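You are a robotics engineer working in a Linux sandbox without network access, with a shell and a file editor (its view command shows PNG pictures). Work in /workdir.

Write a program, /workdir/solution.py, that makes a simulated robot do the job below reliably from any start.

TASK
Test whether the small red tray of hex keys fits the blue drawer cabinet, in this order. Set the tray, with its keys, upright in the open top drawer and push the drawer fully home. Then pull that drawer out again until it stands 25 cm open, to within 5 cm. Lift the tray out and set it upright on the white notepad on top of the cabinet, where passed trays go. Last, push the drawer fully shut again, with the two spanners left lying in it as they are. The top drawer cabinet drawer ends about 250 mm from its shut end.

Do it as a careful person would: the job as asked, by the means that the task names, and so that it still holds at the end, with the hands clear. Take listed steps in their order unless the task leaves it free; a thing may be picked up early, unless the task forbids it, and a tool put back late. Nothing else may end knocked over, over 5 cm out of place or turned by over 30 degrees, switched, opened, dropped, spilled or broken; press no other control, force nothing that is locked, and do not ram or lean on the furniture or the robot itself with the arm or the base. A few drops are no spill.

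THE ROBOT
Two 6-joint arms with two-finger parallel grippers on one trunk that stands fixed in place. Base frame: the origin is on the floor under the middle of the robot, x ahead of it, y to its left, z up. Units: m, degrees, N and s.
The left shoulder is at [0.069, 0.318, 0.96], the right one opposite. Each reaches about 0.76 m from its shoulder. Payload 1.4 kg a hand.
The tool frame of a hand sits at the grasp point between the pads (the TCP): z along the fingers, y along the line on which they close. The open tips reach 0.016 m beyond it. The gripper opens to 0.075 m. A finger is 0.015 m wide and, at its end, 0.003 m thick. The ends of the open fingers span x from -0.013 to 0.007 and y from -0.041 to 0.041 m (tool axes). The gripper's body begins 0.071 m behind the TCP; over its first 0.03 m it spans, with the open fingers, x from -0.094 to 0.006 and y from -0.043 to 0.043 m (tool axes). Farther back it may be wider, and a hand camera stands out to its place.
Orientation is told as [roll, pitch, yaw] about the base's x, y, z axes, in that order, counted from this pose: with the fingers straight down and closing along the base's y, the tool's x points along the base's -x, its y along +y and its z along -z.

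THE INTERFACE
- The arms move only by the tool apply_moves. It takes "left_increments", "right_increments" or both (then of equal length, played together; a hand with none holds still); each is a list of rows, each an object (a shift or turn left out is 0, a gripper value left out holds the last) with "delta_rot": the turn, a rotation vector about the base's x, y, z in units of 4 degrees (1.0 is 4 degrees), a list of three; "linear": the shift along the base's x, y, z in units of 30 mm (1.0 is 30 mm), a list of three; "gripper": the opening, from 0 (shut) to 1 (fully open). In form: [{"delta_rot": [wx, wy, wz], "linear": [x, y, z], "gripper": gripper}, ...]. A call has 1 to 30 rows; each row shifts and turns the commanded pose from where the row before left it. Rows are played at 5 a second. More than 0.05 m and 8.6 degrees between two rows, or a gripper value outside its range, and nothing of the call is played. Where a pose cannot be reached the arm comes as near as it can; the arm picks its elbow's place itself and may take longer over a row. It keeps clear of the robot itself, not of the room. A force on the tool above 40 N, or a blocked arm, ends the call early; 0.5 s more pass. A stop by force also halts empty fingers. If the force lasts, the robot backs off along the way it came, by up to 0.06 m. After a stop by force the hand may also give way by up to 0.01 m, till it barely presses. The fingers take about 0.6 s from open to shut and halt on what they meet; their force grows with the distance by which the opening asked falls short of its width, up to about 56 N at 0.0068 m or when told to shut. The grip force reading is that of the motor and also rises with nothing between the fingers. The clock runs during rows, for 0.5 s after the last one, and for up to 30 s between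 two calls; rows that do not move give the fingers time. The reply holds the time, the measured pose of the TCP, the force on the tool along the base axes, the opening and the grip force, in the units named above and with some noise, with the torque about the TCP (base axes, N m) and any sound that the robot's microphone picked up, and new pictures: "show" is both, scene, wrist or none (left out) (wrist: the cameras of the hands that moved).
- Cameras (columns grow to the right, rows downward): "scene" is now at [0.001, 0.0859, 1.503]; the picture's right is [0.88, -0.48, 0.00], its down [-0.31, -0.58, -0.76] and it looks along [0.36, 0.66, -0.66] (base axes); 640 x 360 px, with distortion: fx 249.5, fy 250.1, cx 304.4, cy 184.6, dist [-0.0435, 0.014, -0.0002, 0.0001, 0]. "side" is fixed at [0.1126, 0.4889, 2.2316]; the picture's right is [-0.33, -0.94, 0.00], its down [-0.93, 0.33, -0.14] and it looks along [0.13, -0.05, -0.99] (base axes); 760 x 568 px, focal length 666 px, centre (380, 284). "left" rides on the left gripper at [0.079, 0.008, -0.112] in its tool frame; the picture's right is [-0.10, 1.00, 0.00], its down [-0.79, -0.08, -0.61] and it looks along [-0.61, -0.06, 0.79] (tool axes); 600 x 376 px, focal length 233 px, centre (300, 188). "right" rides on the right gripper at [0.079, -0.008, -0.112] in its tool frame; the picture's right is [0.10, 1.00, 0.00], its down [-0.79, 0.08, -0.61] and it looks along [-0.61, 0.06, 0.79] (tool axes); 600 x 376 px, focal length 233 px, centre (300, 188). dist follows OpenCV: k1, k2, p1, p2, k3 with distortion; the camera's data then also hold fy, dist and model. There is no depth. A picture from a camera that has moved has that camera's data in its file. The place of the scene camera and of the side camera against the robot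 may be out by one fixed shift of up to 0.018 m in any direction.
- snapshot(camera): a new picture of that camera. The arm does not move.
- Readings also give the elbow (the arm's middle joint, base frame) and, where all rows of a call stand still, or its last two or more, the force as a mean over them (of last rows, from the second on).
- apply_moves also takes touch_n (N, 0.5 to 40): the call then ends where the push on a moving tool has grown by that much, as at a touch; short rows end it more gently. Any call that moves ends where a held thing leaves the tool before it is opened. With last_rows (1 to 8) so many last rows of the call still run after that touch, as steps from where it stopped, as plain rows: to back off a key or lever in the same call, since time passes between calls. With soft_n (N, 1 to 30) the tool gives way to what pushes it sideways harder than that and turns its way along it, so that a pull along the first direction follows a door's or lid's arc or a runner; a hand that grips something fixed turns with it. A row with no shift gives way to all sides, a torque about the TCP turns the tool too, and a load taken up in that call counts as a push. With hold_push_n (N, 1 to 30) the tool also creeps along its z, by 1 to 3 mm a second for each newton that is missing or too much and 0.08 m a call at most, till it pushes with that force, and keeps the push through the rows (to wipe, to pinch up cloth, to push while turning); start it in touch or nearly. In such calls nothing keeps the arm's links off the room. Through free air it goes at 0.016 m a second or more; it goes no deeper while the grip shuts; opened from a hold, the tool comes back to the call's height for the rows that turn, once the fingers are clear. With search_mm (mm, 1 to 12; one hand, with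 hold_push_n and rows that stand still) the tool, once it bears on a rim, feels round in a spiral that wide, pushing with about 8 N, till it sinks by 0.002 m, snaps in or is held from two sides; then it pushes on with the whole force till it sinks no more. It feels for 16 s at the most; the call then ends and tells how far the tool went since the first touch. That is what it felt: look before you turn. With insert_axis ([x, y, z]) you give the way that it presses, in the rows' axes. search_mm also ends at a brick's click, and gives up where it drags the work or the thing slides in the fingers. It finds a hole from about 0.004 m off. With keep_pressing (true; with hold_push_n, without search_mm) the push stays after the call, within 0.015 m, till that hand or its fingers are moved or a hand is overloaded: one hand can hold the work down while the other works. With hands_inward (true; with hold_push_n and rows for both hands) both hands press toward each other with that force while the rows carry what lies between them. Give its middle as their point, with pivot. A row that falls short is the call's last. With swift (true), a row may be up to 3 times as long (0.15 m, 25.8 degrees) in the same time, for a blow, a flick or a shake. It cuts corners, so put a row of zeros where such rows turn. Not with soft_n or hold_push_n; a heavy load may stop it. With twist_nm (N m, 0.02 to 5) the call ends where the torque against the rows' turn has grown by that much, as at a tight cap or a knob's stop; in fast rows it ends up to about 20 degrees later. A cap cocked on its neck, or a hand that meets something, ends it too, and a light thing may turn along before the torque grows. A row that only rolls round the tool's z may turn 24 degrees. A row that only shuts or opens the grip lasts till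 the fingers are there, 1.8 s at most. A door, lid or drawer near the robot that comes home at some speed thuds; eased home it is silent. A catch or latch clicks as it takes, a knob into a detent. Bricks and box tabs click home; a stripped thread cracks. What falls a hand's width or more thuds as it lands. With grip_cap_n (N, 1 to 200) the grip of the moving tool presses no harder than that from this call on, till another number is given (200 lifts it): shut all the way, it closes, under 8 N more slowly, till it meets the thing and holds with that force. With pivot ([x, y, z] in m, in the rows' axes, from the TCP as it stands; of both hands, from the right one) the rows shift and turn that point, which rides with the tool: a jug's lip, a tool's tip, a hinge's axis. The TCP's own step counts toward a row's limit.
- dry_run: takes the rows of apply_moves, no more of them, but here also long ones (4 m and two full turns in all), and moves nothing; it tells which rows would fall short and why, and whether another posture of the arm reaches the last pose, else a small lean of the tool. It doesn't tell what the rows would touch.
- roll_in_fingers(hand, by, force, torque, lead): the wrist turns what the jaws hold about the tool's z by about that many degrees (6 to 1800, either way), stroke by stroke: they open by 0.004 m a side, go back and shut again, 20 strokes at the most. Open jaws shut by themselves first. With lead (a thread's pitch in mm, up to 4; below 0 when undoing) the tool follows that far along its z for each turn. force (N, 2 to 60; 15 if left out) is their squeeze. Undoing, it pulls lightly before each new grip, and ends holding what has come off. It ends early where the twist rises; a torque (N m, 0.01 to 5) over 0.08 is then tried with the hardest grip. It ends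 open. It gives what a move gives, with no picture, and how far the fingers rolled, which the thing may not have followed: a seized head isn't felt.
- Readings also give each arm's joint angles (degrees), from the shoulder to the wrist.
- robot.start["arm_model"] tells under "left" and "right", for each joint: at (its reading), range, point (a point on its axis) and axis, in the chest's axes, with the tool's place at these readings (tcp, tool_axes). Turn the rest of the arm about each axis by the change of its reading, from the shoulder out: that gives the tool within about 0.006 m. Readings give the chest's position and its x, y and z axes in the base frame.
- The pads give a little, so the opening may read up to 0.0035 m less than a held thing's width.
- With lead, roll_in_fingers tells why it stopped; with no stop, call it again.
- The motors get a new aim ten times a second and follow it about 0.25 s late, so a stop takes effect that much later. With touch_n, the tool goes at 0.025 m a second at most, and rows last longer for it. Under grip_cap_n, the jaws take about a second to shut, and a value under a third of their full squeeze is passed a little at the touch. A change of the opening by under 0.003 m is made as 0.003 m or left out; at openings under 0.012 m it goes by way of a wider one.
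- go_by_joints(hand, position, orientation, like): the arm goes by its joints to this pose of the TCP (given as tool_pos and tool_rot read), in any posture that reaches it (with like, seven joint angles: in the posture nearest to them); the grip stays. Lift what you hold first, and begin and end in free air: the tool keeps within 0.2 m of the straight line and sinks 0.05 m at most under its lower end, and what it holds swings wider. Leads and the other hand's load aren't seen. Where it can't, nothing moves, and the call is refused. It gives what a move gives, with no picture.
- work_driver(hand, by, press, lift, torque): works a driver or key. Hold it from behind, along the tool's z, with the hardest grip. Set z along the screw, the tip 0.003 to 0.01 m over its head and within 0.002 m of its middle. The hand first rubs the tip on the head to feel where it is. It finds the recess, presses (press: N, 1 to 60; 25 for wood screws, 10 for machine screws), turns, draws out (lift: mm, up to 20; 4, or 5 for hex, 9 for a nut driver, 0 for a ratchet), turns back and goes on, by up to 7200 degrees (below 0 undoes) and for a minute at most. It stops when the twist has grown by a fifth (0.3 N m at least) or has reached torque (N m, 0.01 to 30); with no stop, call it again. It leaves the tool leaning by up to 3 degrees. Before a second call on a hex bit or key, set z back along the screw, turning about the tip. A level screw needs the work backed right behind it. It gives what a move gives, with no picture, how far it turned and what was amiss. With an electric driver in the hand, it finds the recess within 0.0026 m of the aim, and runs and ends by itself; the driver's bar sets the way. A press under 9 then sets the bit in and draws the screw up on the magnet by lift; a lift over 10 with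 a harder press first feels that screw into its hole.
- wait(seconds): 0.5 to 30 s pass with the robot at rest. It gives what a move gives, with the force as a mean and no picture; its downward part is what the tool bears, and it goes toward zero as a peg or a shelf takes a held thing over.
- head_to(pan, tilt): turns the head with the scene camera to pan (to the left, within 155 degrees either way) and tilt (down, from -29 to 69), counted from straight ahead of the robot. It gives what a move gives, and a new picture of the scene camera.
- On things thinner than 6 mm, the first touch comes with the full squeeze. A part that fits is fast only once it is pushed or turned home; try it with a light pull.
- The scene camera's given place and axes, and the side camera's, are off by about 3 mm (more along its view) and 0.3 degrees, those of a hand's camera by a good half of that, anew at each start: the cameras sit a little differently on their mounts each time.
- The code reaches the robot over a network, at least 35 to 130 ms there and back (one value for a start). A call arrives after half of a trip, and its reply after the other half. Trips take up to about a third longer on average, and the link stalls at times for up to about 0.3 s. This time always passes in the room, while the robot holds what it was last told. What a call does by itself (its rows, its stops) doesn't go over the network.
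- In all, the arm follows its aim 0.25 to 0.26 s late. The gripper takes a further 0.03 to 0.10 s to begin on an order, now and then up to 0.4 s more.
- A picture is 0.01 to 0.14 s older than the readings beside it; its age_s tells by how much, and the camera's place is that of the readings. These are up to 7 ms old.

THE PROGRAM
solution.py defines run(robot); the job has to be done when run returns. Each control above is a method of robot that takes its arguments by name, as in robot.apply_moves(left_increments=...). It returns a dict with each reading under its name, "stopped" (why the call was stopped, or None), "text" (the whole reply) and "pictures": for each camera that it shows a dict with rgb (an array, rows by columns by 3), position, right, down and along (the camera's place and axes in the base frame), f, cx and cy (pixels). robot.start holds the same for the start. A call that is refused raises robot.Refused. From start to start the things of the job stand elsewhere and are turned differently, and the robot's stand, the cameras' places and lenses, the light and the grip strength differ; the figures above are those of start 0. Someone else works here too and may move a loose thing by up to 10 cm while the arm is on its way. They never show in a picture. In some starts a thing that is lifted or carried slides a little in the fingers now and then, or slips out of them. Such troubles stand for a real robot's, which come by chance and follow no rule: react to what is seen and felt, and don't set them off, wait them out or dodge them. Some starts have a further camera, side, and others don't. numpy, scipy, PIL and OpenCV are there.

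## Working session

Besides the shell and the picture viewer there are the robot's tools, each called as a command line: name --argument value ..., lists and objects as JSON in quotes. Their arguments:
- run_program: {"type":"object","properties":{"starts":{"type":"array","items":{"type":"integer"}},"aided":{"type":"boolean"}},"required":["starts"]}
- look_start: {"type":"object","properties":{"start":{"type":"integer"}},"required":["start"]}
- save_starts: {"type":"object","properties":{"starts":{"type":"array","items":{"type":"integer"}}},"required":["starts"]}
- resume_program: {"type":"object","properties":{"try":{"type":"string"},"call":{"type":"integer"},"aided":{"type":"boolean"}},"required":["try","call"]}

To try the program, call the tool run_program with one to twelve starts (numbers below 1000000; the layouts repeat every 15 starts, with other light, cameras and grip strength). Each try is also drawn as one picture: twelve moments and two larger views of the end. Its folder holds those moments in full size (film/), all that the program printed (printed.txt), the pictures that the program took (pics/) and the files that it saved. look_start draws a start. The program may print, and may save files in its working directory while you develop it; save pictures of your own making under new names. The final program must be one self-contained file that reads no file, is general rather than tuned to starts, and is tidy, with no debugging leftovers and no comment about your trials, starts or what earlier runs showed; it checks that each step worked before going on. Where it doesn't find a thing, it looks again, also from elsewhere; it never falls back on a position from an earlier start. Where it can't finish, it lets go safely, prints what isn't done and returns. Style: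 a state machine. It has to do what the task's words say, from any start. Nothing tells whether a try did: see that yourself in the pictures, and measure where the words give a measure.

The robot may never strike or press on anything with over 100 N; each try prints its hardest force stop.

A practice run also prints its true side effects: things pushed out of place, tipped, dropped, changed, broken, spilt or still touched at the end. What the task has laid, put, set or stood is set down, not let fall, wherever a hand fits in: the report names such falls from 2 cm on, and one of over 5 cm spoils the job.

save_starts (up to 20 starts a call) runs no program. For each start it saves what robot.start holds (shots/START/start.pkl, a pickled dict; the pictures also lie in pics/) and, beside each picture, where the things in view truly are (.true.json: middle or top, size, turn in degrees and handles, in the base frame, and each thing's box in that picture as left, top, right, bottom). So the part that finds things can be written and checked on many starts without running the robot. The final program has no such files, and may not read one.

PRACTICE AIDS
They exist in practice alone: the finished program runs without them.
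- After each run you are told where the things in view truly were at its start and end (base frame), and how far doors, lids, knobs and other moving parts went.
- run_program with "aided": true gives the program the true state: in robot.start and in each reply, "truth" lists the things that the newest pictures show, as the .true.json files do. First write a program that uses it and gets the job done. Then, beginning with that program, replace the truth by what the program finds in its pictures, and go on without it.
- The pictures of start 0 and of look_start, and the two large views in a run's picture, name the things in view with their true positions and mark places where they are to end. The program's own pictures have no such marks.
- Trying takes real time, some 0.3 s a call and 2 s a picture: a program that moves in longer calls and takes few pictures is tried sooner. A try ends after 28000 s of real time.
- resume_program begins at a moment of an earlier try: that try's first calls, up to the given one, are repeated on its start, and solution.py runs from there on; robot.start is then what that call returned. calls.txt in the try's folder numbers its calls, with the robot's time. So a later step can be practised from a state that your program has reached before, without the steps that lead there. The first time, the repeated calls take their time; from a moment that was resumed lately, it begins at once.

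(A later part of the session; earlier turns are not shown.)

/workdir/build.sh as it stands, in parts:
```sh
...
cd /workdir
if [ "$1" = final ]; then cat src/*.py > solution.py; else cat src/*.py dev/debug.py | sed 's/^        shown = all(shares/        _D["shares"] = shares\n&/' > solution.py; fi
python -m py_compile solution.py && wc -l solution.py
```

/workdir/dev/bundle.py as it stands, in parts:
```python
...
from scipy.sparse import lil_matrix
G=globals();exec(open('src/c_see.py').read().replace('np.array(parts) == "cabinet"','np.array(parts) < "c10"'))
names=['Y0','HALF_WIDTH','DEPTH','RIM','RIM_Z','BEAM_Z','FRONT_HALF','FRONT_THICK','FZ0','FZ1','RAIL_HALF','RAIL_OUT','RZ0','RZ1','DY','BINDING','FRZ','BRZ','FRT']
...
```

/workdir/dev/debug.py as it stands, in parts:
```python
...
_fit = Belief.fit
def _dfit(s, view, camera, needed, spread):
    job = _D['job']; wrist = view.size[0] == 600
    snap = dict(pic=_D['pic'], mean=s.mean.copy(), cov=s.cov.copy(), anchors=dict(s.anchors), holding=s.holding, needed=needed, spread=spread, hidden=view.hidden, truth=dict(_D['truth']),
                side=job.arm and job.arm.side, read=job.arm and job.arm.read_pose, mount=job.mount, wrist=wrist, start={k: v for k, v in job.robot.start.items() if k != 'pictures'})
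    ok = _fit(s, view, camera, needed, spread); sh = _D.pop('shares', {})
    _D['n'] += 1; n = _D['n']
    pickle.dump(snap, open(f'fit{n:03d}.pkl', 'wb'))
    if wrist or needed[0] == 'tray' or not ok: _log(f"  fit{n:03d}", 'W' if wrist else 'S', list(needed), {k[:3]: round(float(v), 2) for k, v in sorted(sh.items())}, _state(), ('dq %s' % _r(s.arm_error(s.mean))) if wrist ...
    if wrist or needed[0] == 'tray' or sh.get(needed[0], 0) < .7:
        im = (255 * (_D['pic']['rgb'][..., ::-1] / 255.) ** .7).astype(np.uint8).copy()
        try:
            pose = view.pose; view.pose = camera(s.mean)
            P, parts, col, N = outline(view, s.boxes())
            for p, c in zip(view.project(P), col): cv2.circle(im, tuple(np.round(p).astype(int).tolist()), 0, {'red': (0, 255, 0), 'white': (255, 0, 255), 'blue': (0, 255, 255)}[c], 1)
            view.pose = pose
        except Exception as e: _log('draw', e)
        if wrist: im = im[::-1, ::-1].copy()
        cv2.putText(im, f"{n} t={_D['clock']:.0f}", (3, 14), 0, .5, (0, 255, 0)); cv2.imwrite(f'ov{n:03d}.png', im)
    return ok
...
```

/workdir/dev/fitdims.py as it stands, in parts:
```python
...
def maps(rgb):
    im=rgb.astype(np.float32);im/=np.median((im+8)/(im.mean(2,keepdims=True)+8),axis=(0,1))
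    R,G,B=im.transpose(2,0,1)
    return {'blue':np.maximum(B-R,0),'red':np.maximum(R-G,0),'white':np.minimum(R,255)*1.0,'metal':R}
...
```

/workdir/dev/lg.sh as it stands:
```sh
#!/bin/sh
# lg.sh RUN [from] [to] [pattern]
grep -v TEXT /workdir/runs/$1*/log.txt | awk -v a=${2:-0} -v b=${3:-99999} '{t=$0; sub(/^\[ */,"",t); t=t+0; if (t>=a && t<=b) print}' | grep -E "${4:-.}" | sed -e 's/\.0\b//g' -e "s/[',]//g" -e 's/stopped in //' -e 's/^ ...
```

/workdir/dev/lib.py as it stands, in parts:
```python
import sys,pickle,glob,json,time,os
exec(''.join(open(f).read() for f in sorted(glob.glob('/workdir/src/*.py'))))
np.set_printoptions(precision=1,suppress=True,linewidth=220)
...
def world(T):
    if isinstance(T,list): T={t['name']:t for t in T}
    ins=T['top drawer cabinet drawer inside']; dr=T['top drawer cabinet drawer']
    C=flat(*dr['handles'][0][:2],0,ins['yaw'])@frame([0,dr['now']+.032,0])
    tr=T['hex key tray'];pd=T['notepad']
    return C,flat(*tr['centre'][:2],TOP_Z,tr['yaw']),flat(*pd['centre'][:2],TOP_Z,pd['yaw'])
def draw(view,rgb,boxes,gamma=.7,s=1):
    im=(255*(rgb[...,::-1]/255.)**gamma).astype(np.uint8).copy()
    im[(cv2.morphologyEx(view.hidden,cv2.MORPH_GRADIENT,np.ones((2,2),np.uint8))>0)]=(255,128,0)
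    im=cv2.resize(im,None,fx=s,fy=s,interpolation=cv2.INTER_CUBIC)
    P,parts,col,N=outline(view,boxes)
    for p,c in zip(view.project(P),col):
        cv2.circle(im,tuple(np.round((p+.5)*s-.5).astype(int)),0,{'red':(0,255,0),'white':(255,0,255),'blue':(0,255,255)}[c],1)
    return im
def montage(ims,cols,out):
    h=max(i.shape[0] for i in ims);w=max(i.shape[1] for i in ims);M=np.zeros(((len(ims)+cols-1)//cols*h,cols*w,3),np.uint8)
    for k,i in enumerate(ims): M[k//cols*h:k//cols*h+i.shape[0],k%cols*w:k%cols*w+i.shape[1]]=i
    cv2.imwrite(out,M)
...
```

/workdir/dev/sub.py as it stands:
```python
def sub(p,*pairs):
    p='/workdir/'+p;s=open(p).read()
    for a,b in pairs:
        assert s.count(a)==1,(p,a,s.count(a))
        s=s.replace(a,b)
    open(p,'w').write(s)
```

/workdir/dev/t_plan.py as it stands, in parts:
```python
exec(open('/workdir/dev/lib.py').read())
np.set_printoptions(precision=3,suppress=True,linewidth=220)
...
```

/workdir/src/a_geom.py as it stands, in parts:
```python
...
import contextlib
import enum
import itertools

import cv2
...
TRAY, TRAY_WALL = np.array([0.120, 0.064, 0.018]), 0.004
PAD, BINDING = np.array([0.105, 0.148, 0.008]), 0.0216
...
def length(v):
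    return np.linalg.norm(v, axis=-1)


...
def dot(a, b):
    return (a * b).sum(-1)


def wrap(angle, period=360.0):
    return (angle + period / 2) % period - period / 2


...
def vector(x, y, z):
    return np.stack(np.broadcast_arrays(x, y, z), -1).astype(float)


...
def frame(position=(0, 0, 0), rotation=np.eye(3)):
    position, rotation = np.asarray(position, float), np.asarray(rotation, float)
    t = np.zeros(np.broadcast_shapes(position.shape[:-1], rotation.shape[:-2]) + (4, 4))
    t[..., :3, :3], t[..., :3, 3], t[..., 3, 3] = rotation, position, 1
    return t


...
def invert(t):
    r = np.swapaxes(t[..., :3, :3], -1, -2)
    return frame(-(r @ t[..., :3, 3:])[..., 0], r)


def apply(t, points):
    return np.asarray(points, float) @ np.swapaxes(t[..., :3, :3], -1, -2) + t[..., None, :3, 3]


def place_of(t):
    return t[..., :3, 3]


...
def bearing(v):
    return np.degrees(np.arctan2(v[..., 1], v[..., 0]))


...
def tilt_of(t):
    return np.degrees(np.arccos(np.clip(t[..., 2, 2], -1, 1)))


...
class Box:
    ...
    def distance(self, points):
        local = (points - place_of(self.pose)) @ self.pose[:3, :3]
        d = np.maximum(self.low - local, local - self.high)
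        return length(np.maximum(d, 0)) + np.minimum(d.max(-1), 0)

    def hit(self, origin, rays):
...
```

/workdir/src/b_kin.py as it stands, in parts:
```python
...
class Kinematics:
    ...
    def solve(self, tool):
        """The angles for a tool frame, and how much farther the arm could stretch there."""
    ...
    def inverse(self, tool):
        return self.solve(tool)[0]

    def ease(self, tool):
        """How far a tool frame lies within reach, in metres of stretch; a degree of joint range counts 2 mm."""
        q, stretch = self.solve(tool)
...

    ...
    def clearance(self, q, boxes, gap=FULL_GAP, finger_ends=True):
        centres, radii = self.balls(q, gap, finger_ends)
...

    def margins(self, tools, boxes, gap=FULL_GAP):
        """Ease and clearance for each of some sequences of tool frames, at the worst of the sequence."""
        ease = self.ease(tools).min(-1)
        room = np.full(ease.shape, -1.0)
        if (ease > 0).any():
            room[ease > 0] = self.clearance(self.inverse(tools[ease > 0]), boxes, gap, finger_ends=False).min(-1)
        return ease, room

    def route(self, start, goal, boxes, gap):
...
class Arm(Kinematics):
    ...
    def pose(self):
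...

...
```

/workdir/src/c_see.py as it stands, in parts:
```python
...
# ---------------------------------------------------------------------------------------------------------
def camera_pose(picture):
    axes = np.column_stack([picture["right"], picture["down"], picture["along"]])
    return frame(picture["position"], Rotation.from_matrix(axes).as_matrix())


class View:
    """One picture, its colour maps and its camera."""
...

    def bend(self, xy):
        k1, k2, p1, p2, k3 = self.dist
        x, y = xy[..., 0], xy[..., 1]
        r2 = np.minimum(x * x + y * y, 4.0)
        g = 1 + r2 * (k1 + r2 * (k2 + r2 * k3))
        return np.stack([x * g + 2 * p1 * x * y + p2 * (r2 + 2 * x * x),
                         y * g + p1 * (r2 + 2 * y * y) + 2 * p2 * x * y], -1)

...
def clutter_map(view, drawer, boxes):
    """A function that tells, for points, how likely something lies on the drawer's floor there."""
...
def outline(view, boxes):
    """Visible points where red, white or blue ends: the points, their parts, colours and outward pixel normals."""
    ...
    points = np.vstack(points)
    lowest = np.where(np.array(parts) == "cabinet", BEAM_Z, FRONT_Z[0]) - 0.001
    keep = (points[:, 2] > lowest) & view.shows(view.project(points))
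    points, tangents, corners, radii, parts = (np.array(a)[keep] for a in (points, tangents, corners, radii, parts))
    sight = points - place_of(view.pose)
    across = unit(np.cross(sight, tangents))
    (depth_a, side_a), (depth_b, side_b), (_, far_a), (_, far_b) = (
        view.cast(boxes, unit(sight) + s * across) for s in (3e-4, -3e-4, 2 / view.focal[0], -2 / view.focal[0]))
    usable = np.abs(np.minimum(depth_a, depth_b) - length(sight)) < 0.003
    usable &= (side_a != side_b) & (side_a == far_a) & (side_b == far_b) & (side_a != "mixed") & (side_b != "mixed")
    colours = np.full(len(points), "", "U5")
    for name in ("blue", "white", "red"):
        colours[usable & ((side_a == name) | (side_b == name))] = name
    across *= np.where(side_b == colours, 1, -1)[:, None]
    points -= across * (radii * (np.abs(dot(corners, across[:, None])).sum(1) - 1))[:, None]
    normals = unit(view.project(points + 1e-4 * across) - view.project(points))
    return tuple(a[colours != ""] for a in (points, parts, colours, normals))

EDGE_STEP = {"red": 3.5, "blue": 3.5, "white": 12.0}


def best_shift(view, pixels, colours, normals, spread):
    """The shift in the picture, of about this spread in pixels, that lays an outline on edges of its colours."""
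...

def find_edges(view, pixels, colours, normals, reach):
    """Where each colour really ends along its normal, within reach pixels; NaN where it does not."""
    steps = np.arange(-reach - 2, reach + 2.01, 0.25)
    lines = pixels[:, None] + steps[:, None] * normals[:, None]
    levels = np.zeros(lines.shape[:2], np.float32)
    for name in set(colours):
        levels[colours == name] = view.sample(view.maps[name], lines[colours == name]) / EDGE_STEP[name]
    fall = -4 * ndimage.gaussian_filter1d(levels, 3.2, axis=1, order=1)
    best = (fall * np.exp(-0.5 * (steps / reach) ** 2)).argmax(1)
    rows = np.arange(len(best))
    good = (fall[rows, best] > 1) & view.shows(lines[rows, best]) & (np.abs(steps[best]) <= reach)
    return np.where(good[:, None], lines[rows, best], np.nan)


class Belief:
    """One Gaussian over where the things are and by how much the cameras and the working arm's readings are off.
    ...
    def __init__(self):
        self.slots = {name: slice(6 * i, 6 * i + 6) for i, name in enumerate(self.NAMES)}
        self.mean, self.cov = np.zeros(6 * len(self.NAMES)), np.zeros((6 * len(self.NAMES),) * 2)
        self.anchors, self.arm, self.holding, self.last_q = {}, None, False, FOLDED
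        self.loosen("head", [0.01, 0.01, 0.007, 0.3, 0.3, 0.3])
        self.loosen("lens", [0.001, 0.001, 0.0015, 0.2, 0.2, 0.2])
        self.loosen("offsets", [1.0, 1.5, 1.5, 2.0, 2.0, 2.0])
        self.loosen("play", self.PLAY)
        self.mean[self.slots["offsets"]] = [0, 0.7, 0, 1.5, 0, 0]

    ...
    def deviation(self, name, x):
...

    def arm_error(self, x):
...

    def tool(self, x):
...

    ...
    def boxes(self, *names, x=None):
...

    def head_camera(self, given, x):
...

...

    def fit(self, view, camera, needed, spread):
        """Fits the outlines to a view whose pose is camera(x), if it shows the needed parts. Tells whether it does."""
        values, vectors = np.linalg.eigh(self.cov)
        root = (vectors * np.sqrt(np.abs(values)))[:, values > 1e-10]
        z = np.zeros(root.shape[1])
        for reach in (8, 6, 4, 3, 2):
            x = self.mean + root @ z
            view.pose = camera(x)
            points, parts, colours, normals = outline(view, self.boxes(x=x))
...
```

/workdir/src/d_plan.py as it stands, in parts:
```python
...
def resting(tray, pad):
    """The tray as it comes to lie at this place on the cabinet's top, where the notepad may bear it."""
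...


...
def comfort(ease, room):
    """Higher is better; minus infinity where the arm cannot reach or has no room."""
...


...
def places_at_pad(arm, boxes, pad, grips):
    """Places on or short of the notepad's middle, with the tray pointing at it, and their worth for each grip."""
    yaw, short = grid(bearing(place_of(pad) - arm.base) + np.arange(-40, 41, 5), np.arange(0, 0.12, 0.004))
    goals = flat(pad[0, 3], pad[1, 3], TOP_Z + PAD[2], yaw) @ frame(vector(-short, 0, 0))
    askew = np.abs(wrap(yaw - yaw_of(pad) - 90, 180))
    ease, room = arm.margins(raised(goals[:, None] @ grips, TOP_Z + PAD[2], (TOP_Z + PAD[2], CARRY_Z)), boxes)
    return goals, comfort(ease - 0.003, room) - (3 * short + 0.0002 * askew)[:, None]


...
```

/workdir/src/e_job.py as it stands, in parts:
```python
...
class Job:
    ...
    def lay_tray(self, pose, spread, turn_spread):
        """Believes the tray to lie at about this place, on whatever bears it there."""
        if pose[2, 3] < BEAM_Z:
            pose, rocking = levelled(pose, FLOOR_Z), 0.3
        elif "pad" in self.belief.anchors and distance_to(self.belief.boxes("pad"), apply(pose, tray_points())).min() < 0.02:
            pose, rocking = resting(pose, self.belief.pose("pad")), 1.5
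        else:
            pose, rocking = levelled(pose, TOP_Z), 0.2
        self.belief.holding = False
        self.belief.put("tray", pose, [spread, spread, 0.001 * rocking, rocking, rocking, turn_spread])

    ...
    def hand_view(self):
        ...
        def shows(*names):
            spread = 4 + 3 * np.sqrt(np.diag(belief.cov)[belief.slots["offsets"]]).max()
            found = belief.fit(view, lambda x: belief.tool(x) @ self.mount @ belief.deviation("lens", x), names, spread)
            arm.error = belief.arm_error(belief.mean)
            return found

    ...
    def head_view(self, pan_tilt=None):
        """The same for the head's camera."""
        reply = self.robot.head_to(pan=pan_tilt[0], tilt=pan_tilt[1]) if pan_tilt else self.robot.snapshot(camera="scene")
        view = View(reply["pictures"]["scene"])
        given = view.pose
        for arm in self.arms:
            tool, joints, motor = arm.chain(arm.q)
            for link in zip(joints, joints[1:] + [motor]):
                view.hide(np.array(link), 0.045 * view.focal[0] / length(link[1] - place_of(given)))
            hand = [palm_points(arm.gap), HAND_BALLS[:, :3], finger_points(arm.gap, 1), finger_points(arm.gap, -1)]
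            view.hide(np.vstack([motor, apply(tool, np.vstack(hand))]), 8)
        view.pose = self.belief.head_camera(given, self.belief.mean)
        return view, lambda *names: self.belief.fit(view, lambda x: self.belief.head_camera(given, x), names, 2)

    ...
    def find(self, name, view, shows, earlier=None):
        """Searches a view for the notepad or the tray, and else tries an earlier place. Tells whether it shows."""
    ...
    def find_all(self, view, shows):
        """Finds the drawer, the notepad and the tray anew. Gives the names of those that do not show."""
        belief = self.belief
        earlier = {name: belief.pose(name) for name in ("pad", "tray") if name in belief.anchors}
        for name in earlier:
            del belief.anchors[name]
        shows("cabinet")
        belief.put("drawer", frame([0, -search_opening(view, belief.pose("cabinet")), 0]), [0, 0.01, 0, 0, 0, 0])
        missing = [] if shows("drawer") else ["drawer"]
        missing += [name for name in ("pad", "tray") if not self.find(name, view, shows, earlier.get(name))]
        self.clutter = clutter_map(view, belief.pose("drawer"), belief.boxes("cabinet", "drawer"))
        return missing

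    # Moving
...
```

```bash
cd /workdir && python - <<'EOF'
import cv2,numpy as np
fs=['012_start14/ov006','012_start14/ov033','012_start11/ov006','012_start11/ov018']
ims=[cv2.imread(f'runs/{f}.png') for f in fs]
cv2.imwrite('dev/z.png',np.vstack([np.hstack(ims[:2]),np.hstack(ims[2:])]))
EOF
/usr/bin/time -v python dev/t_plan.py 8 2>&1 | egrep 'Maximum res|stow'; W=230 dev/lg.sh 012_start11 111 260 'fit|TROUB|>>' | cut -c1-200 | head -30
```

```text
[111.5] >> look 
[120.7] fit025 S [tray] {cab: 0.99 dra: 0.96 pad: 1 tra: 1} tray [42.2 -93.9 837] y169 t0 err[-1 1 0] -0 T0 | pad [205.9 316.7 960] y-3 t0 err[-1 1 -0] 0 T0 | open 248.9 (250) 
[120.7] >> push tray [42.2 -93.9 837] y169 t0 err[-1 1 0] -0 T0 | pad [205.9 316.7 960] y-3 t0 err[-1 1 -0] 0 T0 | open 248.9 (250)
[138.2] fit026 W [] {cab: 1 dra: 0.97} tray [42.3 -93.9 837] y169 t0 err[-1 1 0] -0 T0 | pad [206 316.6 960] y-3 t0 err[-1 1 -0] 0 T0 | open 248.8 (250) dq [0.7 0.7 -0.8 -1.8 0.2 0.3]
[141.1] fit027 W [] {cab: 1 dra: 1} tray [42.3 -93.9 837] y169 t0 err[-1 1 0] -0 T0 | pad [206 316.5 960] y-3 t0 err[-1 1 -0] 0 T0 | open 248.8 (250) dq [0.9 1.1 -1.2 -1.6 0.2 0.2]
[157.3] >> look 
[169.7] >> pull pad [206.1 316.6 960] y-3 t0 err[-1 1 0] 0 T0 | open -0.7 (-0)
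[186.4] fit031 W [] {cab: 1 dra: 0.94} pad [206.1 316.6 960] y-3 t0 err[-1 1 -0] 0 T0 | open -0.8 (-0) dq [0.8 0.6 -0.7 -1.5 0.7 -0.3]
[188.2] fit032 W [] {cab: 1 dra: 0.95} pad [206.1 316.6 960] y-3 t0 err[-1 1 -0] 0 T0 | open -0.8 (-0) dq [0.8 0.6 -0.6 -1.5 0.9 -0.4]
[211] >> look 
[224.6] fit036 S [tray] {cab: 0.99 dra: 0.96 pad: 1 tra: 1} tray [42.5 -97.5 837] y169 t0 err[0 1 0] -0 T0 | pad [206.1 316.7 960] y-3 t0 err[-1 1 0] 0 T0 | open 252.4 (253.3) 
[224.6] >> pass_tray tray [42.5 -97.5 837] y169 t0 err[0 1 0] -0 T0 | pad [206.1 316.7 960] y-3 t0 err[-1 1 0] 0 T0 | open 252.4 (253.3)
[224.6] >> take 
[238.9] fit037 W [tray] {cab: 0.92 dra: 0.73 tra: 0.96} tray [45.5 -94.4 837] y170 t0 err[3 4 -0] 1 T0 | pad [206.1 316.6 960] y-3 t0 err[-1 1 -0] 0 T0 | open 252.2 (253.3) dq [0.9 0.7 -0.7 -1.2 0.5 1
[242.5] fit038 W [tray] {cab: 1 dra: 0.84 tra: 0.99} tray [48.3 -94.3 837] y170 t0 err[6 4 -0] 1 T0 | pad [206.1 316.5 960] y-3 t0 err[-1 1 -0] 0 T0 | open 252.1 (253.3) dq [1.1 0.6 -0.6 -1.2 0.8 1]
[244.2] fit039 W [tray] {cab: 1 dra: 0.84 tra: 1} tray [51.2 -93.9 837.1] y170 t0.1 err[9 4 0] 1 T0 | pad [206.1 316.5 960] y-3 t0 err[-1 1 -0] 0 T0 | open 252.1 (253.3) dq [1.2 0.6 -0.5 -1.3 0.9 0.8]
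[246] fit040 W [tray] {cab: 1 dra: 0.84 tra: 1} tray [52.5 -94.7 837.1] y170 t0.1 err[10 3 0] 1 T0 | pad [206.1 316.5 960] y-3 t0 err[-1 1 -0] 0 T0 | open 252.1 (253.3) dq [1.3 0.5 -0.4 -1.2 0.9 0.9]
[247.7] fit041 W [tray] {cab: 1 dra: 0.86 tra: 1} tray [53 -95 837.2] y170 t0.2 err[11 3 0] 1 T0 | pad [206.1 316.5 960] y-3 t0 err[-1 1 -0] 0 T0 | open 252.1 (253.3) dq [1.3 0.4 -0.3 -1.3 0.9 0.9]
[250] fit042 W [tray] {cab: 1 dra: 0.79 tra: 1} tray [52.6 -96.2 837.2] y170 t0.2 err[10 2 0] 1 T0 | pad [206.1 316.5 960] y-3 t0 err[-1 1 -0] 0 T0 | open 252.2 (253.3) dq [1.2 0.3 -0.3 -1.1 1.2 1]
[251.6] fit043 W [tray] {cab: 1 dra: 0.79 tra: 1} tray [52.1 -95.9 837.2] y170 t0.2 err[10 2 0] 1 T0 | pad [206.1 316.5 960] y-3 t0 err[-1 1 -0] 0 T0 | open 252.2 (253.3) dq [1.2 0.2 -0.3 -1.1 1.4 1]
[253.7] >> hold_over 
[259.1] fit044 W [tray] {cab: 0.98 dra: 0.85 tra: 1} tray [50.9 -96.9 988.7] y170 t0.2 err[9 1 -0] 1 T1 | pad [206.1 316.4 960] y-3 t0 err[-1 1 -0] 0 T0 | open 252.3 (253.3) dq [1.4 0.1 0 -1.1 1.4 1.2
[259.1] >> hold_over 
```

View /workdir/dev/z.png

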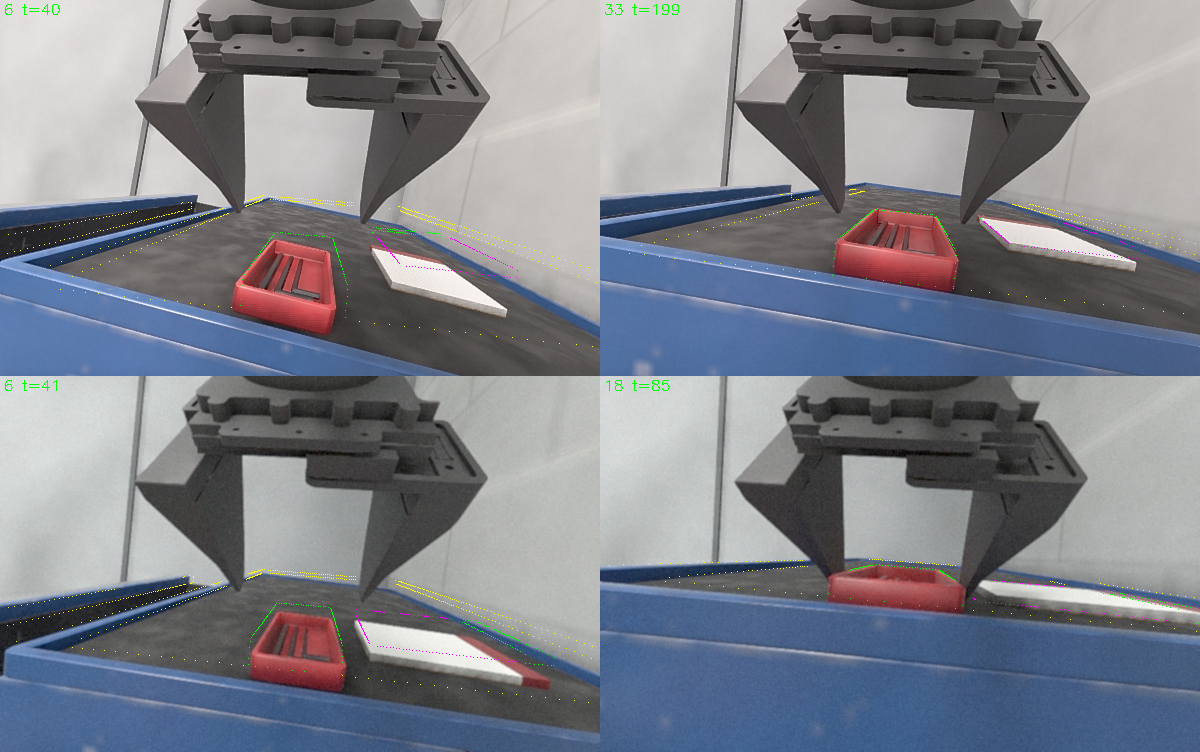

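```bash
cd /workdir && echo "import resource;print('maxrss MB',resource.getrusage(resource.RUSAGE_SELF).ru_maxrss/1024)" >> dev/t_plan.py && python dev/t_plan.py 8 | tail -2; python -m cProfile -s tottime dev/t_plan.py 8 4 | head -30 | tail -20
```

```text
 8 D0.665 stow (0.000 L50) [  0.045  -0.085 -10.   ] pass (0.040 L50) short 0.000 nudge (0.010 L45) 8.7s
maxrss MB 1345.04296875

   Ordered by: internal time

   ncalls  tottime  percall  cumtime  percall filename:lineno(function)
     1922   11.544    0.006   11.544    0.006 {method 'reduce' of 'numpy.ufunc' objects}
      524    6.455    0.012   17.309    0.033 <string>:130(distance)
      593    0.703    0.001    3.576    0.006 _linalg.py:2623(norm)
       60    0.251    0.004    0.252    0.004 <string>:85(apply)
       12    0.072    0.006    0.072    0.006 {medianBlur}
    99/96    0.059    0.001    0.063    0.001 {built-in method _imp.create_dynamic}
      508    0.056    0.000    0.056    0.000 {built-in method marshal.loads}
        6    0.055    0.009    0.458    0.076 <string>:470(__init__)
       18    0.053    0.003    0.256    0.014 <string>:305(balls)
       41    0.050    0.001    0.100    0.002 <string>:279(solve)
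       19    0.046    0.002   18.247    0.960 <string>:145(distance_to)
       12    0.038    0.003    0.038    0.003 {method 'partition' of 'numpy.ndarray' objects}
    530/0    0.036    0.000    0.000          {built-in method builtins.exec}
      108    0.032    0.000    0.168    0.002 <string>:135(hit)
    99/81    0.026    0.000    0.075    0.001 {built-in method _imp.exec_dynamic}
      558    0.026    0.000    0.028    0.000 functools.py:36(update_wrapper)
```

```bash
cd /workdir && python - <<'EOF'
exec(open('dev/sub.py').read())
sub('src/a_geom.py',
('''        local = (points - place_of(self.pose)) @ self.pose[:3, :3]
        d = np.maximum(self.low - local, local - self.high)
        return length(np.maximum(d, 0)) + np.minimum(d.max(-1), 0)
''','''        middle = place_of(self.pose) @ self.pose[:3, :3] + (self.low + self.high) / 2
        local = self.pose[:3, :3].T @ points.reshape(-1, 3).T - middle[:, None]
        d = np.abs(local) - (self.high - self.low)[:, None] / 2
        return (np.sqrt((np.maximum(d, 0) ** 2).sum(0)) + np.minimum(d.max(0), 0)).reshape(points.shape[:-1])
'''))
sub('src/b_kin.py',
('''        room = np.full(ease.shape, -1.0)
        if (ease > 0).any():
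            room[ease > 0] = self.clearance(self.inverse(tools[ease > 0]), boxes, gap, finger_ends=False).min(-1)
        return ease, room
''','''        room = np.where(ease > 0, np.inf, -1.0).ravel()
        for stage in np.swapaxes(tools.reshape(len(room), -1, 4, 4), 0, 1):
            free = np.flatnonzero(room > 0)
            for some in np.split(free, range(200, len(free), 200)):
                room[some] = np.minimum(room[some], self.clearance(self.inverse(stage[some]), boxes, gap, False))
        return ease, room.reshape(ease.shape)
'''))
s=open('src/c_see.py').read()
a=s.index('EDGE_STEP = {'); b=s.index('def find_edges')
s=s[:a]+'''def rough_fit(view, pixels, motions, colours, normals, weights, caps):
    """The likeliest change of the unknowns that lays an outline on edges, found by ever narrower random trials.

    The unknowns have a spread of one, and motions tells how each of them moves each of the outline's pixels."""
    chosen = np.linspace(0, 1, 200) * weights.sum()
    chosen = np.minimum(np.searchsorted(np.cumsum(weights), chosen), len(pixels) - 1)
    kinds = 8 * (colours[chosen, None] == list(EDGE_STEP)).argmax(1) + np.int32(np.round(bearing(normals[chosen]) / 45)) % 8
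    _, sizes, ways = np.linalg.svd(motions[chosen].reshape(-1, motions.shape[-1]), full_matrices=False)
    ways = ways[:max(2, np.sum(sizes > np.sqrt(len(chosen))))]
    random, mean, cov = np.random.default_rng(0), np.zeros(len(ways)), 2 * np.eye(len(ways))
    for cap in caps:
        trials = random.multivariate_normal(mean, cov, 2000)
        at = pixels[chosen] + np.moveaxis(motions[chosen] @ (trials @ ways).T, -1, 0)
        columns, rows = np.moveaxis(np.clip(at + 0.5, 0, view.size - 1).astype(int), -1, 0)
        misses = np.nan_to_num(np.minimum(view.edge_distances[kinds, rows, columns] / cap, 1), nan=0.6)
        best = trials[np.argsort(2 * weights.sum() * misses.mean(1) + dot(trials, trials))[:60]]
        mean, cov = best.mean(0), 1.5 * np.cov(best.T)
    return best[0] @ ways


'''+s[b:]
a=s.index('    def fit(self, view, camera, needed, spread):')
s=s[:a]+'''    def fit(self, view, camera, needed):
        """Fits the outlines to a view whose pose is camera(x), if it shows the needed parts. Tells whether it does."""
        values, vectors = np.linalg.eigh(self.cov)
        root = (vectors * np.sqrt(np.abs(values)))[:, values > 1e-10]
        z = np.zeros(root.shape[1])
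        for reach in (None, 6, 4, 3, 2):
            x = self.mean + root @ z
            view.pose = camera(x)
            points, parts, colours, normals = outline(view, self.boxes(x=x))
            if len(points) < 10:
                return False
            groups = {str(name): parts == name for name in set(parts)}
            weights = sum(group * min(1, 25 / group.sum()) for group in groups.values())
            local = {name: apply(invert(self.pose(name, x)), points[group]) for name, group in groups.items()}

            def project(x):
                moved = np.zeros(points.shape)
                for name, group in groups.items():
                    moved[group] = apply(self.pose(name, x), local[name])
                return view.project(moved, camera(x))

            pixels = project(x)
            motions = np.stack([project(x + 0.01 * way) - pixels for way in root.T], -1) / 0.01
            if reach is None:
                z = rough_fit(view, pixels, motions, colours, normals, weights, (24, 16, 12, 8, 6, 4, 3))
                continue
            noise = reach / 4 + 0.0005 * view.focal[0] / length(points - place_of(view.pose))
            misses = dot(pixels - find_edges(view, pixels, colours, normals, reach), normals) / noise
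            slopes = (motions * normals[..., None]).sum(1) / noise[:, None]
            weights, misses, slopes = weights * np.isfinite(misses), np.nan_to_num(misses, nan=99), slopes
            change, left = np.zeros(len(z)), misses
            for _ in range(6):
                weighted = slopes.T * weights / (1 + left ** 2)
                information = np.eye(len(z)) + weighted @ slopes
                change = -np.linalg.solve(information, weighted @ misses + z)
                left = misses + slopes @ change
            z = z + change
        shares = {name: np.mean(np.abs(left[group]) < 1.5) for name, group in groups.items() if group.sum() >= 15}
        shown = all(shares.get(name, 0) > 0.7 for name in needed)
        if shown:
            self.mean, self.cov = self.mean + root @ z, root @ np.linalg.solve(information, root.T)
        view.pose = camera(self.mean)
        return shown


'''
s=s.replace('''def camera_pose(picture):''','''EDGE_STEP = {"red": 3.5, "blue": 3.5, "white": 12.0}


def camera_pose(picture):''')
s=s.replace('''    def bend(self, xy):''','''    @functools.cached_property
    def edge_distances(self):
        """For each colour and eight directions, how far each pixel is from where the colour ends that way."""
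        distances = []
        for name, step in EDGE_STEP.items():
            smooth = cv2.GaussianBlur(self.maps[name], (0, 0), 1.2)
            fall = np.int16(-100 / step * np.stack(np.gradient(smooth)[::-1], -1))
            edges, heading = cv2.Canny(fall[..., 0].copy(), fall[..., 1].copy(), 70, 130, L2gradient=True), bearing(fall)
            for direction in range(0, 360, 45):
                elsewhere = (edges == 0) | (np.abs(wrap(heading - direction)) > 35)
                distances.append(cv2.distanceTransform(np.uint8(elsewhere), cv2.DIST_L2, 3))
        return np.where(ndimage.binary_erosion(self.hidden == 0), distances, np.nan)

    def bend(self, xy):''')
open('src/c_see.py','w').write(s)
sub('src/a_geom.py',("import enum\n","import enum\nimport functools\n"))
sub('src/e_job.py',('''            spread = 4 + 3 * np.sqrt(np.diag(belief.cov)[belief.slots["offsets"]]).max()
''',''),('belief.deviation("lens", x), names, spread)','belief.deviation("lens", x), names)'),("(given, x), names, 2)","(given, x), names)"))
sub('dev/debug.py',("def _dfit(s, view, camera, needed, spread):","def _dfit(s, view, camera, needed):"),("needed=needed, spread=spread,","needed=needed,"),("_fit(s, view, camera, needed, spread)","_fit(s, view, camera, needed)"))
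EOF
python dev/t_plan.py 8 4 0| tail -4
cat > dev/refit.py <<'EOF'
import re
src=''.join(open(f).read() for f in sorted(__import__('glob').glob('/workdir/src/*.py')))
exec(open('/workdir/dev/lib.py').read())
_D={}
exec(re.sub(r'(?m)^        shown = all\(shares','        _D["shares"] = shares\n        shown = all(shares',src))
def load(fn):
    f=pickle.load(open(fn,'rb'));b=Belief();b.mean,b.cov,b.anchors,b.holding=f['mean'].copy(),f['cov'].copy(),dict(f['anchors']),f['holding']
    v=View(f['pic']);v.hidden=f['hidden'];given=v.pose
    if f['side']:
        class A(Kinematics):
            q=property(lambda s:s.inverse(f['read'])+s.error)
        b.arm=A(f['start'],f['side'])
    cam=(lambda x:b.tool(x)@f['mount']@b.deviation('lens',x)) if f['wrist'] else (lambda x:b.head_camera(given,x))
    return f,b,v,cam
def sh(): return ' '.join(f'{k[:3]}{v:.2f}' for k,v in sorted(_D.pop('shares',{}).items()))
def wrist_fits(run):
    return [int(m) for m in re.findall(r'fit(\d+) W',open(run+'/log.txt').read())]
EOF
cat > dev/t_first.py <<'EOF'
exec(open('/workdir/dev/refit.py').read())
for run in sorted(glob.glob('runs/01[12]_*')):
    w=wrist_fits(run)
    if not w: continue
    f,b,v,cam=load(f'{run}/fit{w[0]:03d}.pkl');t0=time.process_time();ok=b.fit(v,cam,f['needed'])
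    print(run[5:],w[0],ok,sh(),b.arm_error(b.mean),'%.1fs'%(time.process_time()-t0))
EOF
python dev/t_first.py
```

```text
 8 D0.665 stow (0.000 L50) [  0.045  -0.085 -10.   ] pass (0.040 L50) short 0.000 nudge (0.010 L45) 0.9s
 4 D0.713 TURN (0.058 L43) [0.255 0.219 0.   ]->[  0.241   0.177 -15.   ] stow (0.000 L50) [  0.045  -0.085 -10.   ] pass (0.040 L50) short 0.040 nudge (0.011 L45) 0.9s
 0 D0.642 TURN (0.058 L43) [0.221 0.055 0.   ]->[ 0.221  0.083 45.   ] stow (0.000 L50) [  0.105  -0.085 150.   ] pass (0.000 L50) short 0.008 nudge (0.002 L45) 0.8s
maxrss MB 187.88671875
011_start0 6 True cab1.00 pad1.00 tra0.99 [-1.2  0.5  0.1  0.3 -1.7  1. ] 0.8s
011_start1 6 True cab1.00 dra1.00 pad1.00 tra0.98 [-1.3  0.7 -0.2  2.7 -2.7 -1.1] 1.2s
011_start3 6 True cab1.00 dra1.00 pad1.00 tra0.98 [ 1.2  1.1 -1.4  1.1  1.4 -0.6] 1.2s
011_start9 6 True cab0.97 pad1.00 tra0.99 [ 0.6  1.4 -1.1  3.1 -2.1  1.7] 0.7s
012_start10 6 True cab0.99 dra1.00 pad0.84 tra0.98 [-0.2  1.5 -0.5  5.3 -0.6  4.3] 1.1s
012_start11 6 True cab1.00 dra0.99 pad0.92 tra1.00 [-0.1 -0.1 -0.1 -0.5  0.1  0.4] 1.2s
012_start12 6 True cab1.00 pad1.00 tra1.00 [ 0.2  0.7 -0.3  3.3 -0.  -0.7] 0.8s
012_start14 6 True cab1.00 dra1.00 pad1.00 tra0.98 [-0.3 -0.4  0.4 -1.6  0.2 -4. ] 1.2s
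012_start15 6 True cab1.00 pad0.98 tra0.99 [ 0.8  0.2  0.7  0.1 -0.5  2.2] 0.8s
012_start16 6 True cab1.00 dra1.00 pad0.98 tra0.99 [-0.1  1.2 -1.2  2.  -2.3  0.4] 1.2s
012_start2 6 True cab0.99 dra1.00 pad0.90 tra0.99 [-0.5  0.4 -0.8 -1.6 -1.8  1.4] 1.0s
012_start4 6 True cab1.00 pad1.00 tra0.99 [-1.1  0.2 -0.5 -1.4 -0.8  2.6] 0.6s
012_start5 6 True cab1.00 dra1.00 pad1.00 tra1.00 [-0.7  0.7 -0.8  1.   0.2 -0.1] 1.1s
012_start6 6 True cab0.98 dra1.00 pad1.00 tra1.00 [-0.9  0.9 -0.6  1.8 -2.8  1.6] 1.2s
012_start7 6 True cab0.99 pad1.00 tra0.99 [-0.6  0.3 -0.2 -0.4  0.8  2.2] 0.7s
```

```bash
cd /workdir && python - <<'EOF'
exec(open('dev/sub.py').read())
sub('src/c_see.py',('[1.0, 1.5, 1.5, 2.0, 2.0, 2.0]','[1.0, 1.2, 1.2, 2.5, 2.2, 2.5]'),('= [0, 0.7, 0, 1.5, 0, 0]','= [0, 0.6, -0.4, 1.0, 0, 0]'),
('''            weights, misses, slopes = weights * np.isfinite(misses), np.nan_to_num(misses, nan=99), slopes
''','''            weights, misses = weights * np.isfinite(misses), np.nan_to_num(misses, nan=99)
'''))
EOF
cat > dev/t_pert.py <<'EOF'
exec(open('/workdir/dev/refit.py').read())
rng=np.random.default_rng(1);S=np.array([1.0, 1.2, 1.2, 2.5, 2.2, 2.5])
for run in sorted(glob.glob('runs/01[12]_*'))[int(sys.argv[1])::2]:
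    w=wrist_fits(run)
    if not w: continue
    f,b,v,cam=load(f'{run}/fit{w[0]:03d}.pkl');b.fit(v,cam,f['needed']);good=b.arm_error(b.mean);out=[];sl=b.slots['offsets']
    for k in range(8):
        b.mean,b.cov=f['mean'].copy(),f['cov'].copy();d=rng.normal(size=6)*1.2;b.mean[sl]=good+d*S;b.cov[sl,sl]=np.diag(S**2)
        ok=b.fit(v,cam,f['needed']);s=dict(_D['shares']);e=np.abs(b.arm_error(b.mean)-good).max()
        out.append('.' if ok and min(s.values())>.8 else f'[{ok} |d|{length(d):.1f} e{e:.1f} {sh()}]')
    print(run[5:],*out,flush=True)
EOF
(OMP_NUM_THREADS=1 python dev/t_pert.py 0 & OMP_NUM_THREADS=1 python dev/t_pert.py 1; wait)
```

```text
011_start0 . . . . . . . .
011_start1 . . . . . . . .
011_start3 . . . . . . . .
011_start9 . . . . . . . .
012_start10 . . . . . . . .
012_start11 . . . . . . . .
012_start12 . . . . . . . .
012_start14 . . . . . . . .
012_start15 . . . . . . . .
012_start16 . . . . . . . .
012_start2 . . . . . . . .
012_start4 . . . . . . . .
012_start5 . . . . . . . .
012_start6 . . . . . . . .
012_start7 . . . . . [True |d|3.8 e2.3 cab0.76 pad0.82 tra0.74] . .
```

```bash
cd /workdir && cat > dev/t_all.py <<'EOF'
exec(open('/workdir/dev/refit.py').read())
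n=0;worst={}
for run in sorted(sum([glob.glob(f'runs/{p}*') for p in sys.argv[3:]],[]))[int(sys.argv[1])::2]:
    C=None
    for fn in sorted(glob.glob(run+'/fit*.pkl')):
        f,b,v,cam=load(fn)
        if f['wrist']!=(sys.argv[2]=='W'): continue
        T=f['truth']
        if C is None:
            try: C=world(T)[0]
            except KeyError: pass
        ok=b.fit(v,cam,f['needed']);s=dict(_D.get('shares',{}));c=invert(b.pose('cabinet'));e=0;nm=(f['needed']+('',))[0];n+=1
        if C is not None and nm in('tray','pad'):
            t=T['hex key tray' if nm=='tray' else 'notepad'];e=length((place_of(c@b.pose(nm))-place_of(invert(C)@frame(t['centre'])))[:2])*1000
        if nm=='drawer': e=abs(-(c@b.pose('drawer'))[1,3]-T['top drawer cabinet drawer']['now'])*1000
        worst.setdefault(nm,[]).append(e)
        if not ok or e>6 or min(s.values())<.7: print(fn[5:-4],f['needed'],ok,sh(),'err %.1f'%e,flush=True)
print(n,{k:np.percentile(v,[50,95,100]).round(1).tolist() for k,v in worst.items()})
EOF
(OMP_NUM_THREADS=1 python dev/t_all.py 0 S 011 012 & OMP_NUM_THREADS=1 python dev/t_all.py 1 S 011 012; wait)
```

```text
011_start9/fit053 ('tray',) True cab0.99 dra0.99 pad1.00 tra1.00 err 7.2
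011_start9/fit059 ('tray',) True cab1.00 dra1.00 pad1.00 tra1.00 err 8.0
012_start11/fit049 ('pad',) False cab0.99 dra0.96 pad0.68 err 1.1
012_start11/fit050 ('pad',) False cab0.99 dra0.96 pad0.68 err 2.1
012_start11/fit051 ('tray',) True cab0.99 dra0.96 tra0.94 err 10.7
012_start11/fit054 ('pad',) False cab0.98 dra1.00 pad0.70 err 4.0
012_start11/fit055 ('tray',) True cab0.98 dra1.00 tra0.94 err 9.4
012_start11/fit066 ('pad',) False cab0.99 dra0.96 pad0.68 err 2.0
012_start11/fit067 ('tray',) True cab0.99 dra0.96 tra0.93 err 10.2
012_start12/fit043 ('pad',) False cab0.99 dra1.00 pad0.70 err 1.8
012_start12/fit044 ('pad',) False cab0.99 dra1.00 pad0.70 err 1.4
012_start12/fit045 ('tray',) True cab0.99 dra1.00 tra0.96 err 10.9
231 {'cabinet': [0.0, 0.0, 0.0], 'drawer': [0.5, 1.0, 1.3], 'pad': [2.1, 3.4, 4.0], 'tray': [1.1, 8.7, 10.7]}
245 {'cabinet': [0.0, 0.0, 0.0], 'drawer': [0.4, 0.9, 1.0], 'pad': [1.6, 2.6, 3.0], 'tray': [1.3, 5.2, 10.9]}
```

```bash
cd /workdir && cat > dev/zoomfit.py <<'EOF'
exec(open('/workdir/dev/refit.py').read())
ims=[]
for a in sys.argv[1:]:
    f,b,v,cam=load(f'runs/{a}.pkl');ok=b.fit(v,cam,f['needed']);print(a,ok,sh(),place_of(b.pose('tray'))[2].round(4),tilt_of(b.pose('tray')).round(1))
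    c=v.project(place_of(b.pose('tray'))[None])[0];S=8
    im=draw(v,f['pic']['rgb'],[],s=S) if 0 else cv2.resize((255*(f['pic']['rgb'][...,::-1]/255.)**.7).astype(np.uint8),None,fx=S,fy=S,interpolation=cv2.INTER_CUBIC)
    P,parts,col,N=outline(v,b.boxes())
    for p,k in zip(v.project(P),col): cv2.circle(im,tuple(np.round((p+.5)*S-.5).astype(int).tolist()),1,{'red':(0,255,0),'white':(255,0,255),'blue':(0,255,255)}[k],-1)
    x,y=(c*S).astype(int);ims.append(im[y-120:y+120,x-180:x+180])
montage(ims,3,'dev/z.png')
EOF
python dev/zoomfit.py 011_start9/fit053 011_start9/fit059 011_start1/fit051
```

```text
011_start9/fit053 True cab0.99 dra0.99 pad1.00 tra1.00 0.9665 0.3
011_start9/fit059 True cab1.00 dra1.00 pad1.00 tra1.00 0.9665 0.5
011_start1/fit051 True cab0.99 dra0.98 pad1.00 tra1.00 0.9672 0.8
```

View /workdir/dev/z.png

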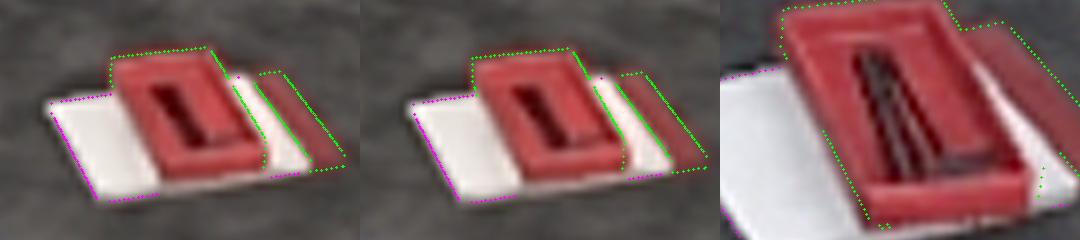

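```bash
cd /workdir && python - <<'EOF'
exec(open('dev/sub.py').read())
sub('src/c_see.py',("- length(sight)) < 0.003","- length(sight)) < np.where(parts == \"tray\", 0.007, 0.003)"),
("        shown = all(shares.get(name, 0) > 0.7 for name in needed)\n","        shown = all(shares.get(name, 0) > 0.7 for name in needed) and shares.get(\"cabinet\", 1) > 0.5\n"))
sub('src/e_job.py',
('''            pose, rocking = resting(pose, self.belief.pose("pad")), 1.5
''','''            pad = self.belief.pose("pad")
            pose, rocking = resting(pose, pad), 0.2 if length((place_of(pose) - place_of(pad))[:2]) < 0.035 else 1.5
'''),
('''        missing = [] if shows("drawer") else ["drawer"]
        missing += [name for name in ("pad", "tray") if not self.find(name, view, shows, earlier.get(name))]
        self.clutter = clutter_map(view, belief.pose("drawer"), belief.boxes("cabinet", "drawer"))
        return missing
''','''        found = {"drawer": shows("drawer")}
        found.update({name: self.find(name, view, shows, earlier.get(name)) for name in ("pad", "tray")})
        if found["tray"] and not found["pad"] and self.find("pad", view, shows, earlier.get("pad")):
            found.update(pad=True, tray=self.find("tray", view, shows, belief.pose("tray")))
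        self.clutter = clutter_map(view, belief.pose("drawer"), belief.boxes("cabinet", "drawer"))
        return [name for name in found if not found[name]]
'''))
sub('src/d_plan.py',
('''np.arange(0, 0.12, 0.004))
''','''np.arange(0, 0.15, 0.004))
'''),
('''    return goals, comfort(ease - 0.003, room) - (3 * short + 0.0002 * askew)[:, None]
''','''    far_end = apply(invert(pad) @ goals, vector(TRAY[0] / 2 - 0.006, np.linspace(-0.022, 0.022, 5), 0))
    borne = (np.abs(far_end[..., :2]) < PAD[:2] / 2).all(-1).mean(-1)
    cost = np.where(borne > 0.5, 3 * short + 0.0002 * askew - 0.03 * borne, np.inf)
    return goals, comfort(ease - 0.003, room) - np.where(short < 0.03, 3 * short + 0.0002 * askew - 0.03, cost)[:, None]
'''))
EOF
(OMP_NUM_THREADS=1 python dev/t_all.py 0 W 011 012_start[2567] & OMP_NUM_THREADS=1 python dev/t_all.py 1 W 011 012_start[2567]; wait); W=250 dev/lg.sh 012_start7 0 300 'S .tray|>> (stow|push|pull|pass)' | sed -e 's/{.*}//' | head -12
```

```text
011_start1/fit010 ('tray',) True cab0.88 dra0.94 pad0.84 tra0.99 err 8.3
011_start1/fit030 ('tray',) True cab0.97 dra0.98 pad0.96 tra1.00 err 8.3
011_start1/fit040 ('tray', 'pad') False cab0.99 pad1.00 tra0.47 err 33.3
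012_start5/fit009 ('tray',) True cab1.00 dra0.97 pad0.91 tra0.98 err 7.1
88 {'tray': [1.5, 3.0, 5.0], '': [0.0, 0.0, 0.0], 'pad': [2.0, 2.1, 2.1]}
88 {'tray': [1.4, 7.0, 33.3], '': [0.0, 0.0, 0.0], 'pad': [1.5, 1.6, 1.6]}
[22.2] >> stow tray [255.7 111.6 960] y-1 t0 err[0 3 -0] -1 T0 | pad [27.2 95.1 960] y-171 t0 err[-1 -1 -0] 0 T0 | open 250.1 (250)
[61.3] >> stow tray [241.7 100.2 960] y165 t0 err[1 2 -0] 1 T0 | pad [27.2 95.1 960] y-171 t0 err[-1 -0 -0] -0 T0 | open 250 (250)
[120.9] >> push tray [46.1 -80.6 837] y170 t0 err[-1 1 0] -0 T0 | pad [27.3 95.3 960] y-171 t0 err[-1 -0 -0] -0 T0 | open 249.4 (250)
[164.9] >> pull pad [-4.3 167.9 960] y-171 t0 err[-1 1 -0] 0 T0 | open -0.3 (0.3)
[211.6] >> pass_tray tray [46.2 -87.5 837] y170 t0 err[-0 1 0] -0 T0 | pad [-4.4 168 960] y-171 t0 err[-1 1 0] 0 T0 | open 256.3 (256.8)
[219.6] >> pass_tray tray [46.2 -87.6 837] y170 t0 err[-0 1 0] -0 T0 | pad [-4.4 168 960] y-171 t0 err[-1 1 0] 0 T0 | open 256.3 (256.8)
[227.6] >> pass_tray tray [46.3 -87.7 837] y170 t0 err[-0 1 0] -0 T0 | pad [-4.4 167.9 960] y-171 t0 err[-1 1 0] 0 T0 | open 256.4 (256.8)
[235.6] >> pass_tray tray [46.2 -87.7 837] y170 t0 err[-0 1 0] -0 T0 | pad [-4.4 167.9 960] y-171 t0 err[-1 1 0] 0 T0 | open 256.4 (256.8)
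[244.1] >> pass_tray tray [46.2 -87.7 837] y170 t0 err[-0 1 0] -0 T0 | pad [-4.4 167.9 960] y-171 t0 err[-1 1 0] 0 T0 | open 256.5 (256.8)
[251.9] >> pass_tray tray [46.2 -87.7 837] y170 t0 err[-0 1 0] -0 T0 | pad [-4.4 167.9 960] y-171 t0 err[-1 1 0] 0 T0 | open 256.5 (256.8)
[260] >> pass_tray tray [46.2 -87.7 837] y170 t0 err[-0 1 0] -0 T0 | pad [-4.4 167.8 960] y-171 t0 err[-1 1 -0] 0 T0 | open 256.5 (256.8)
```

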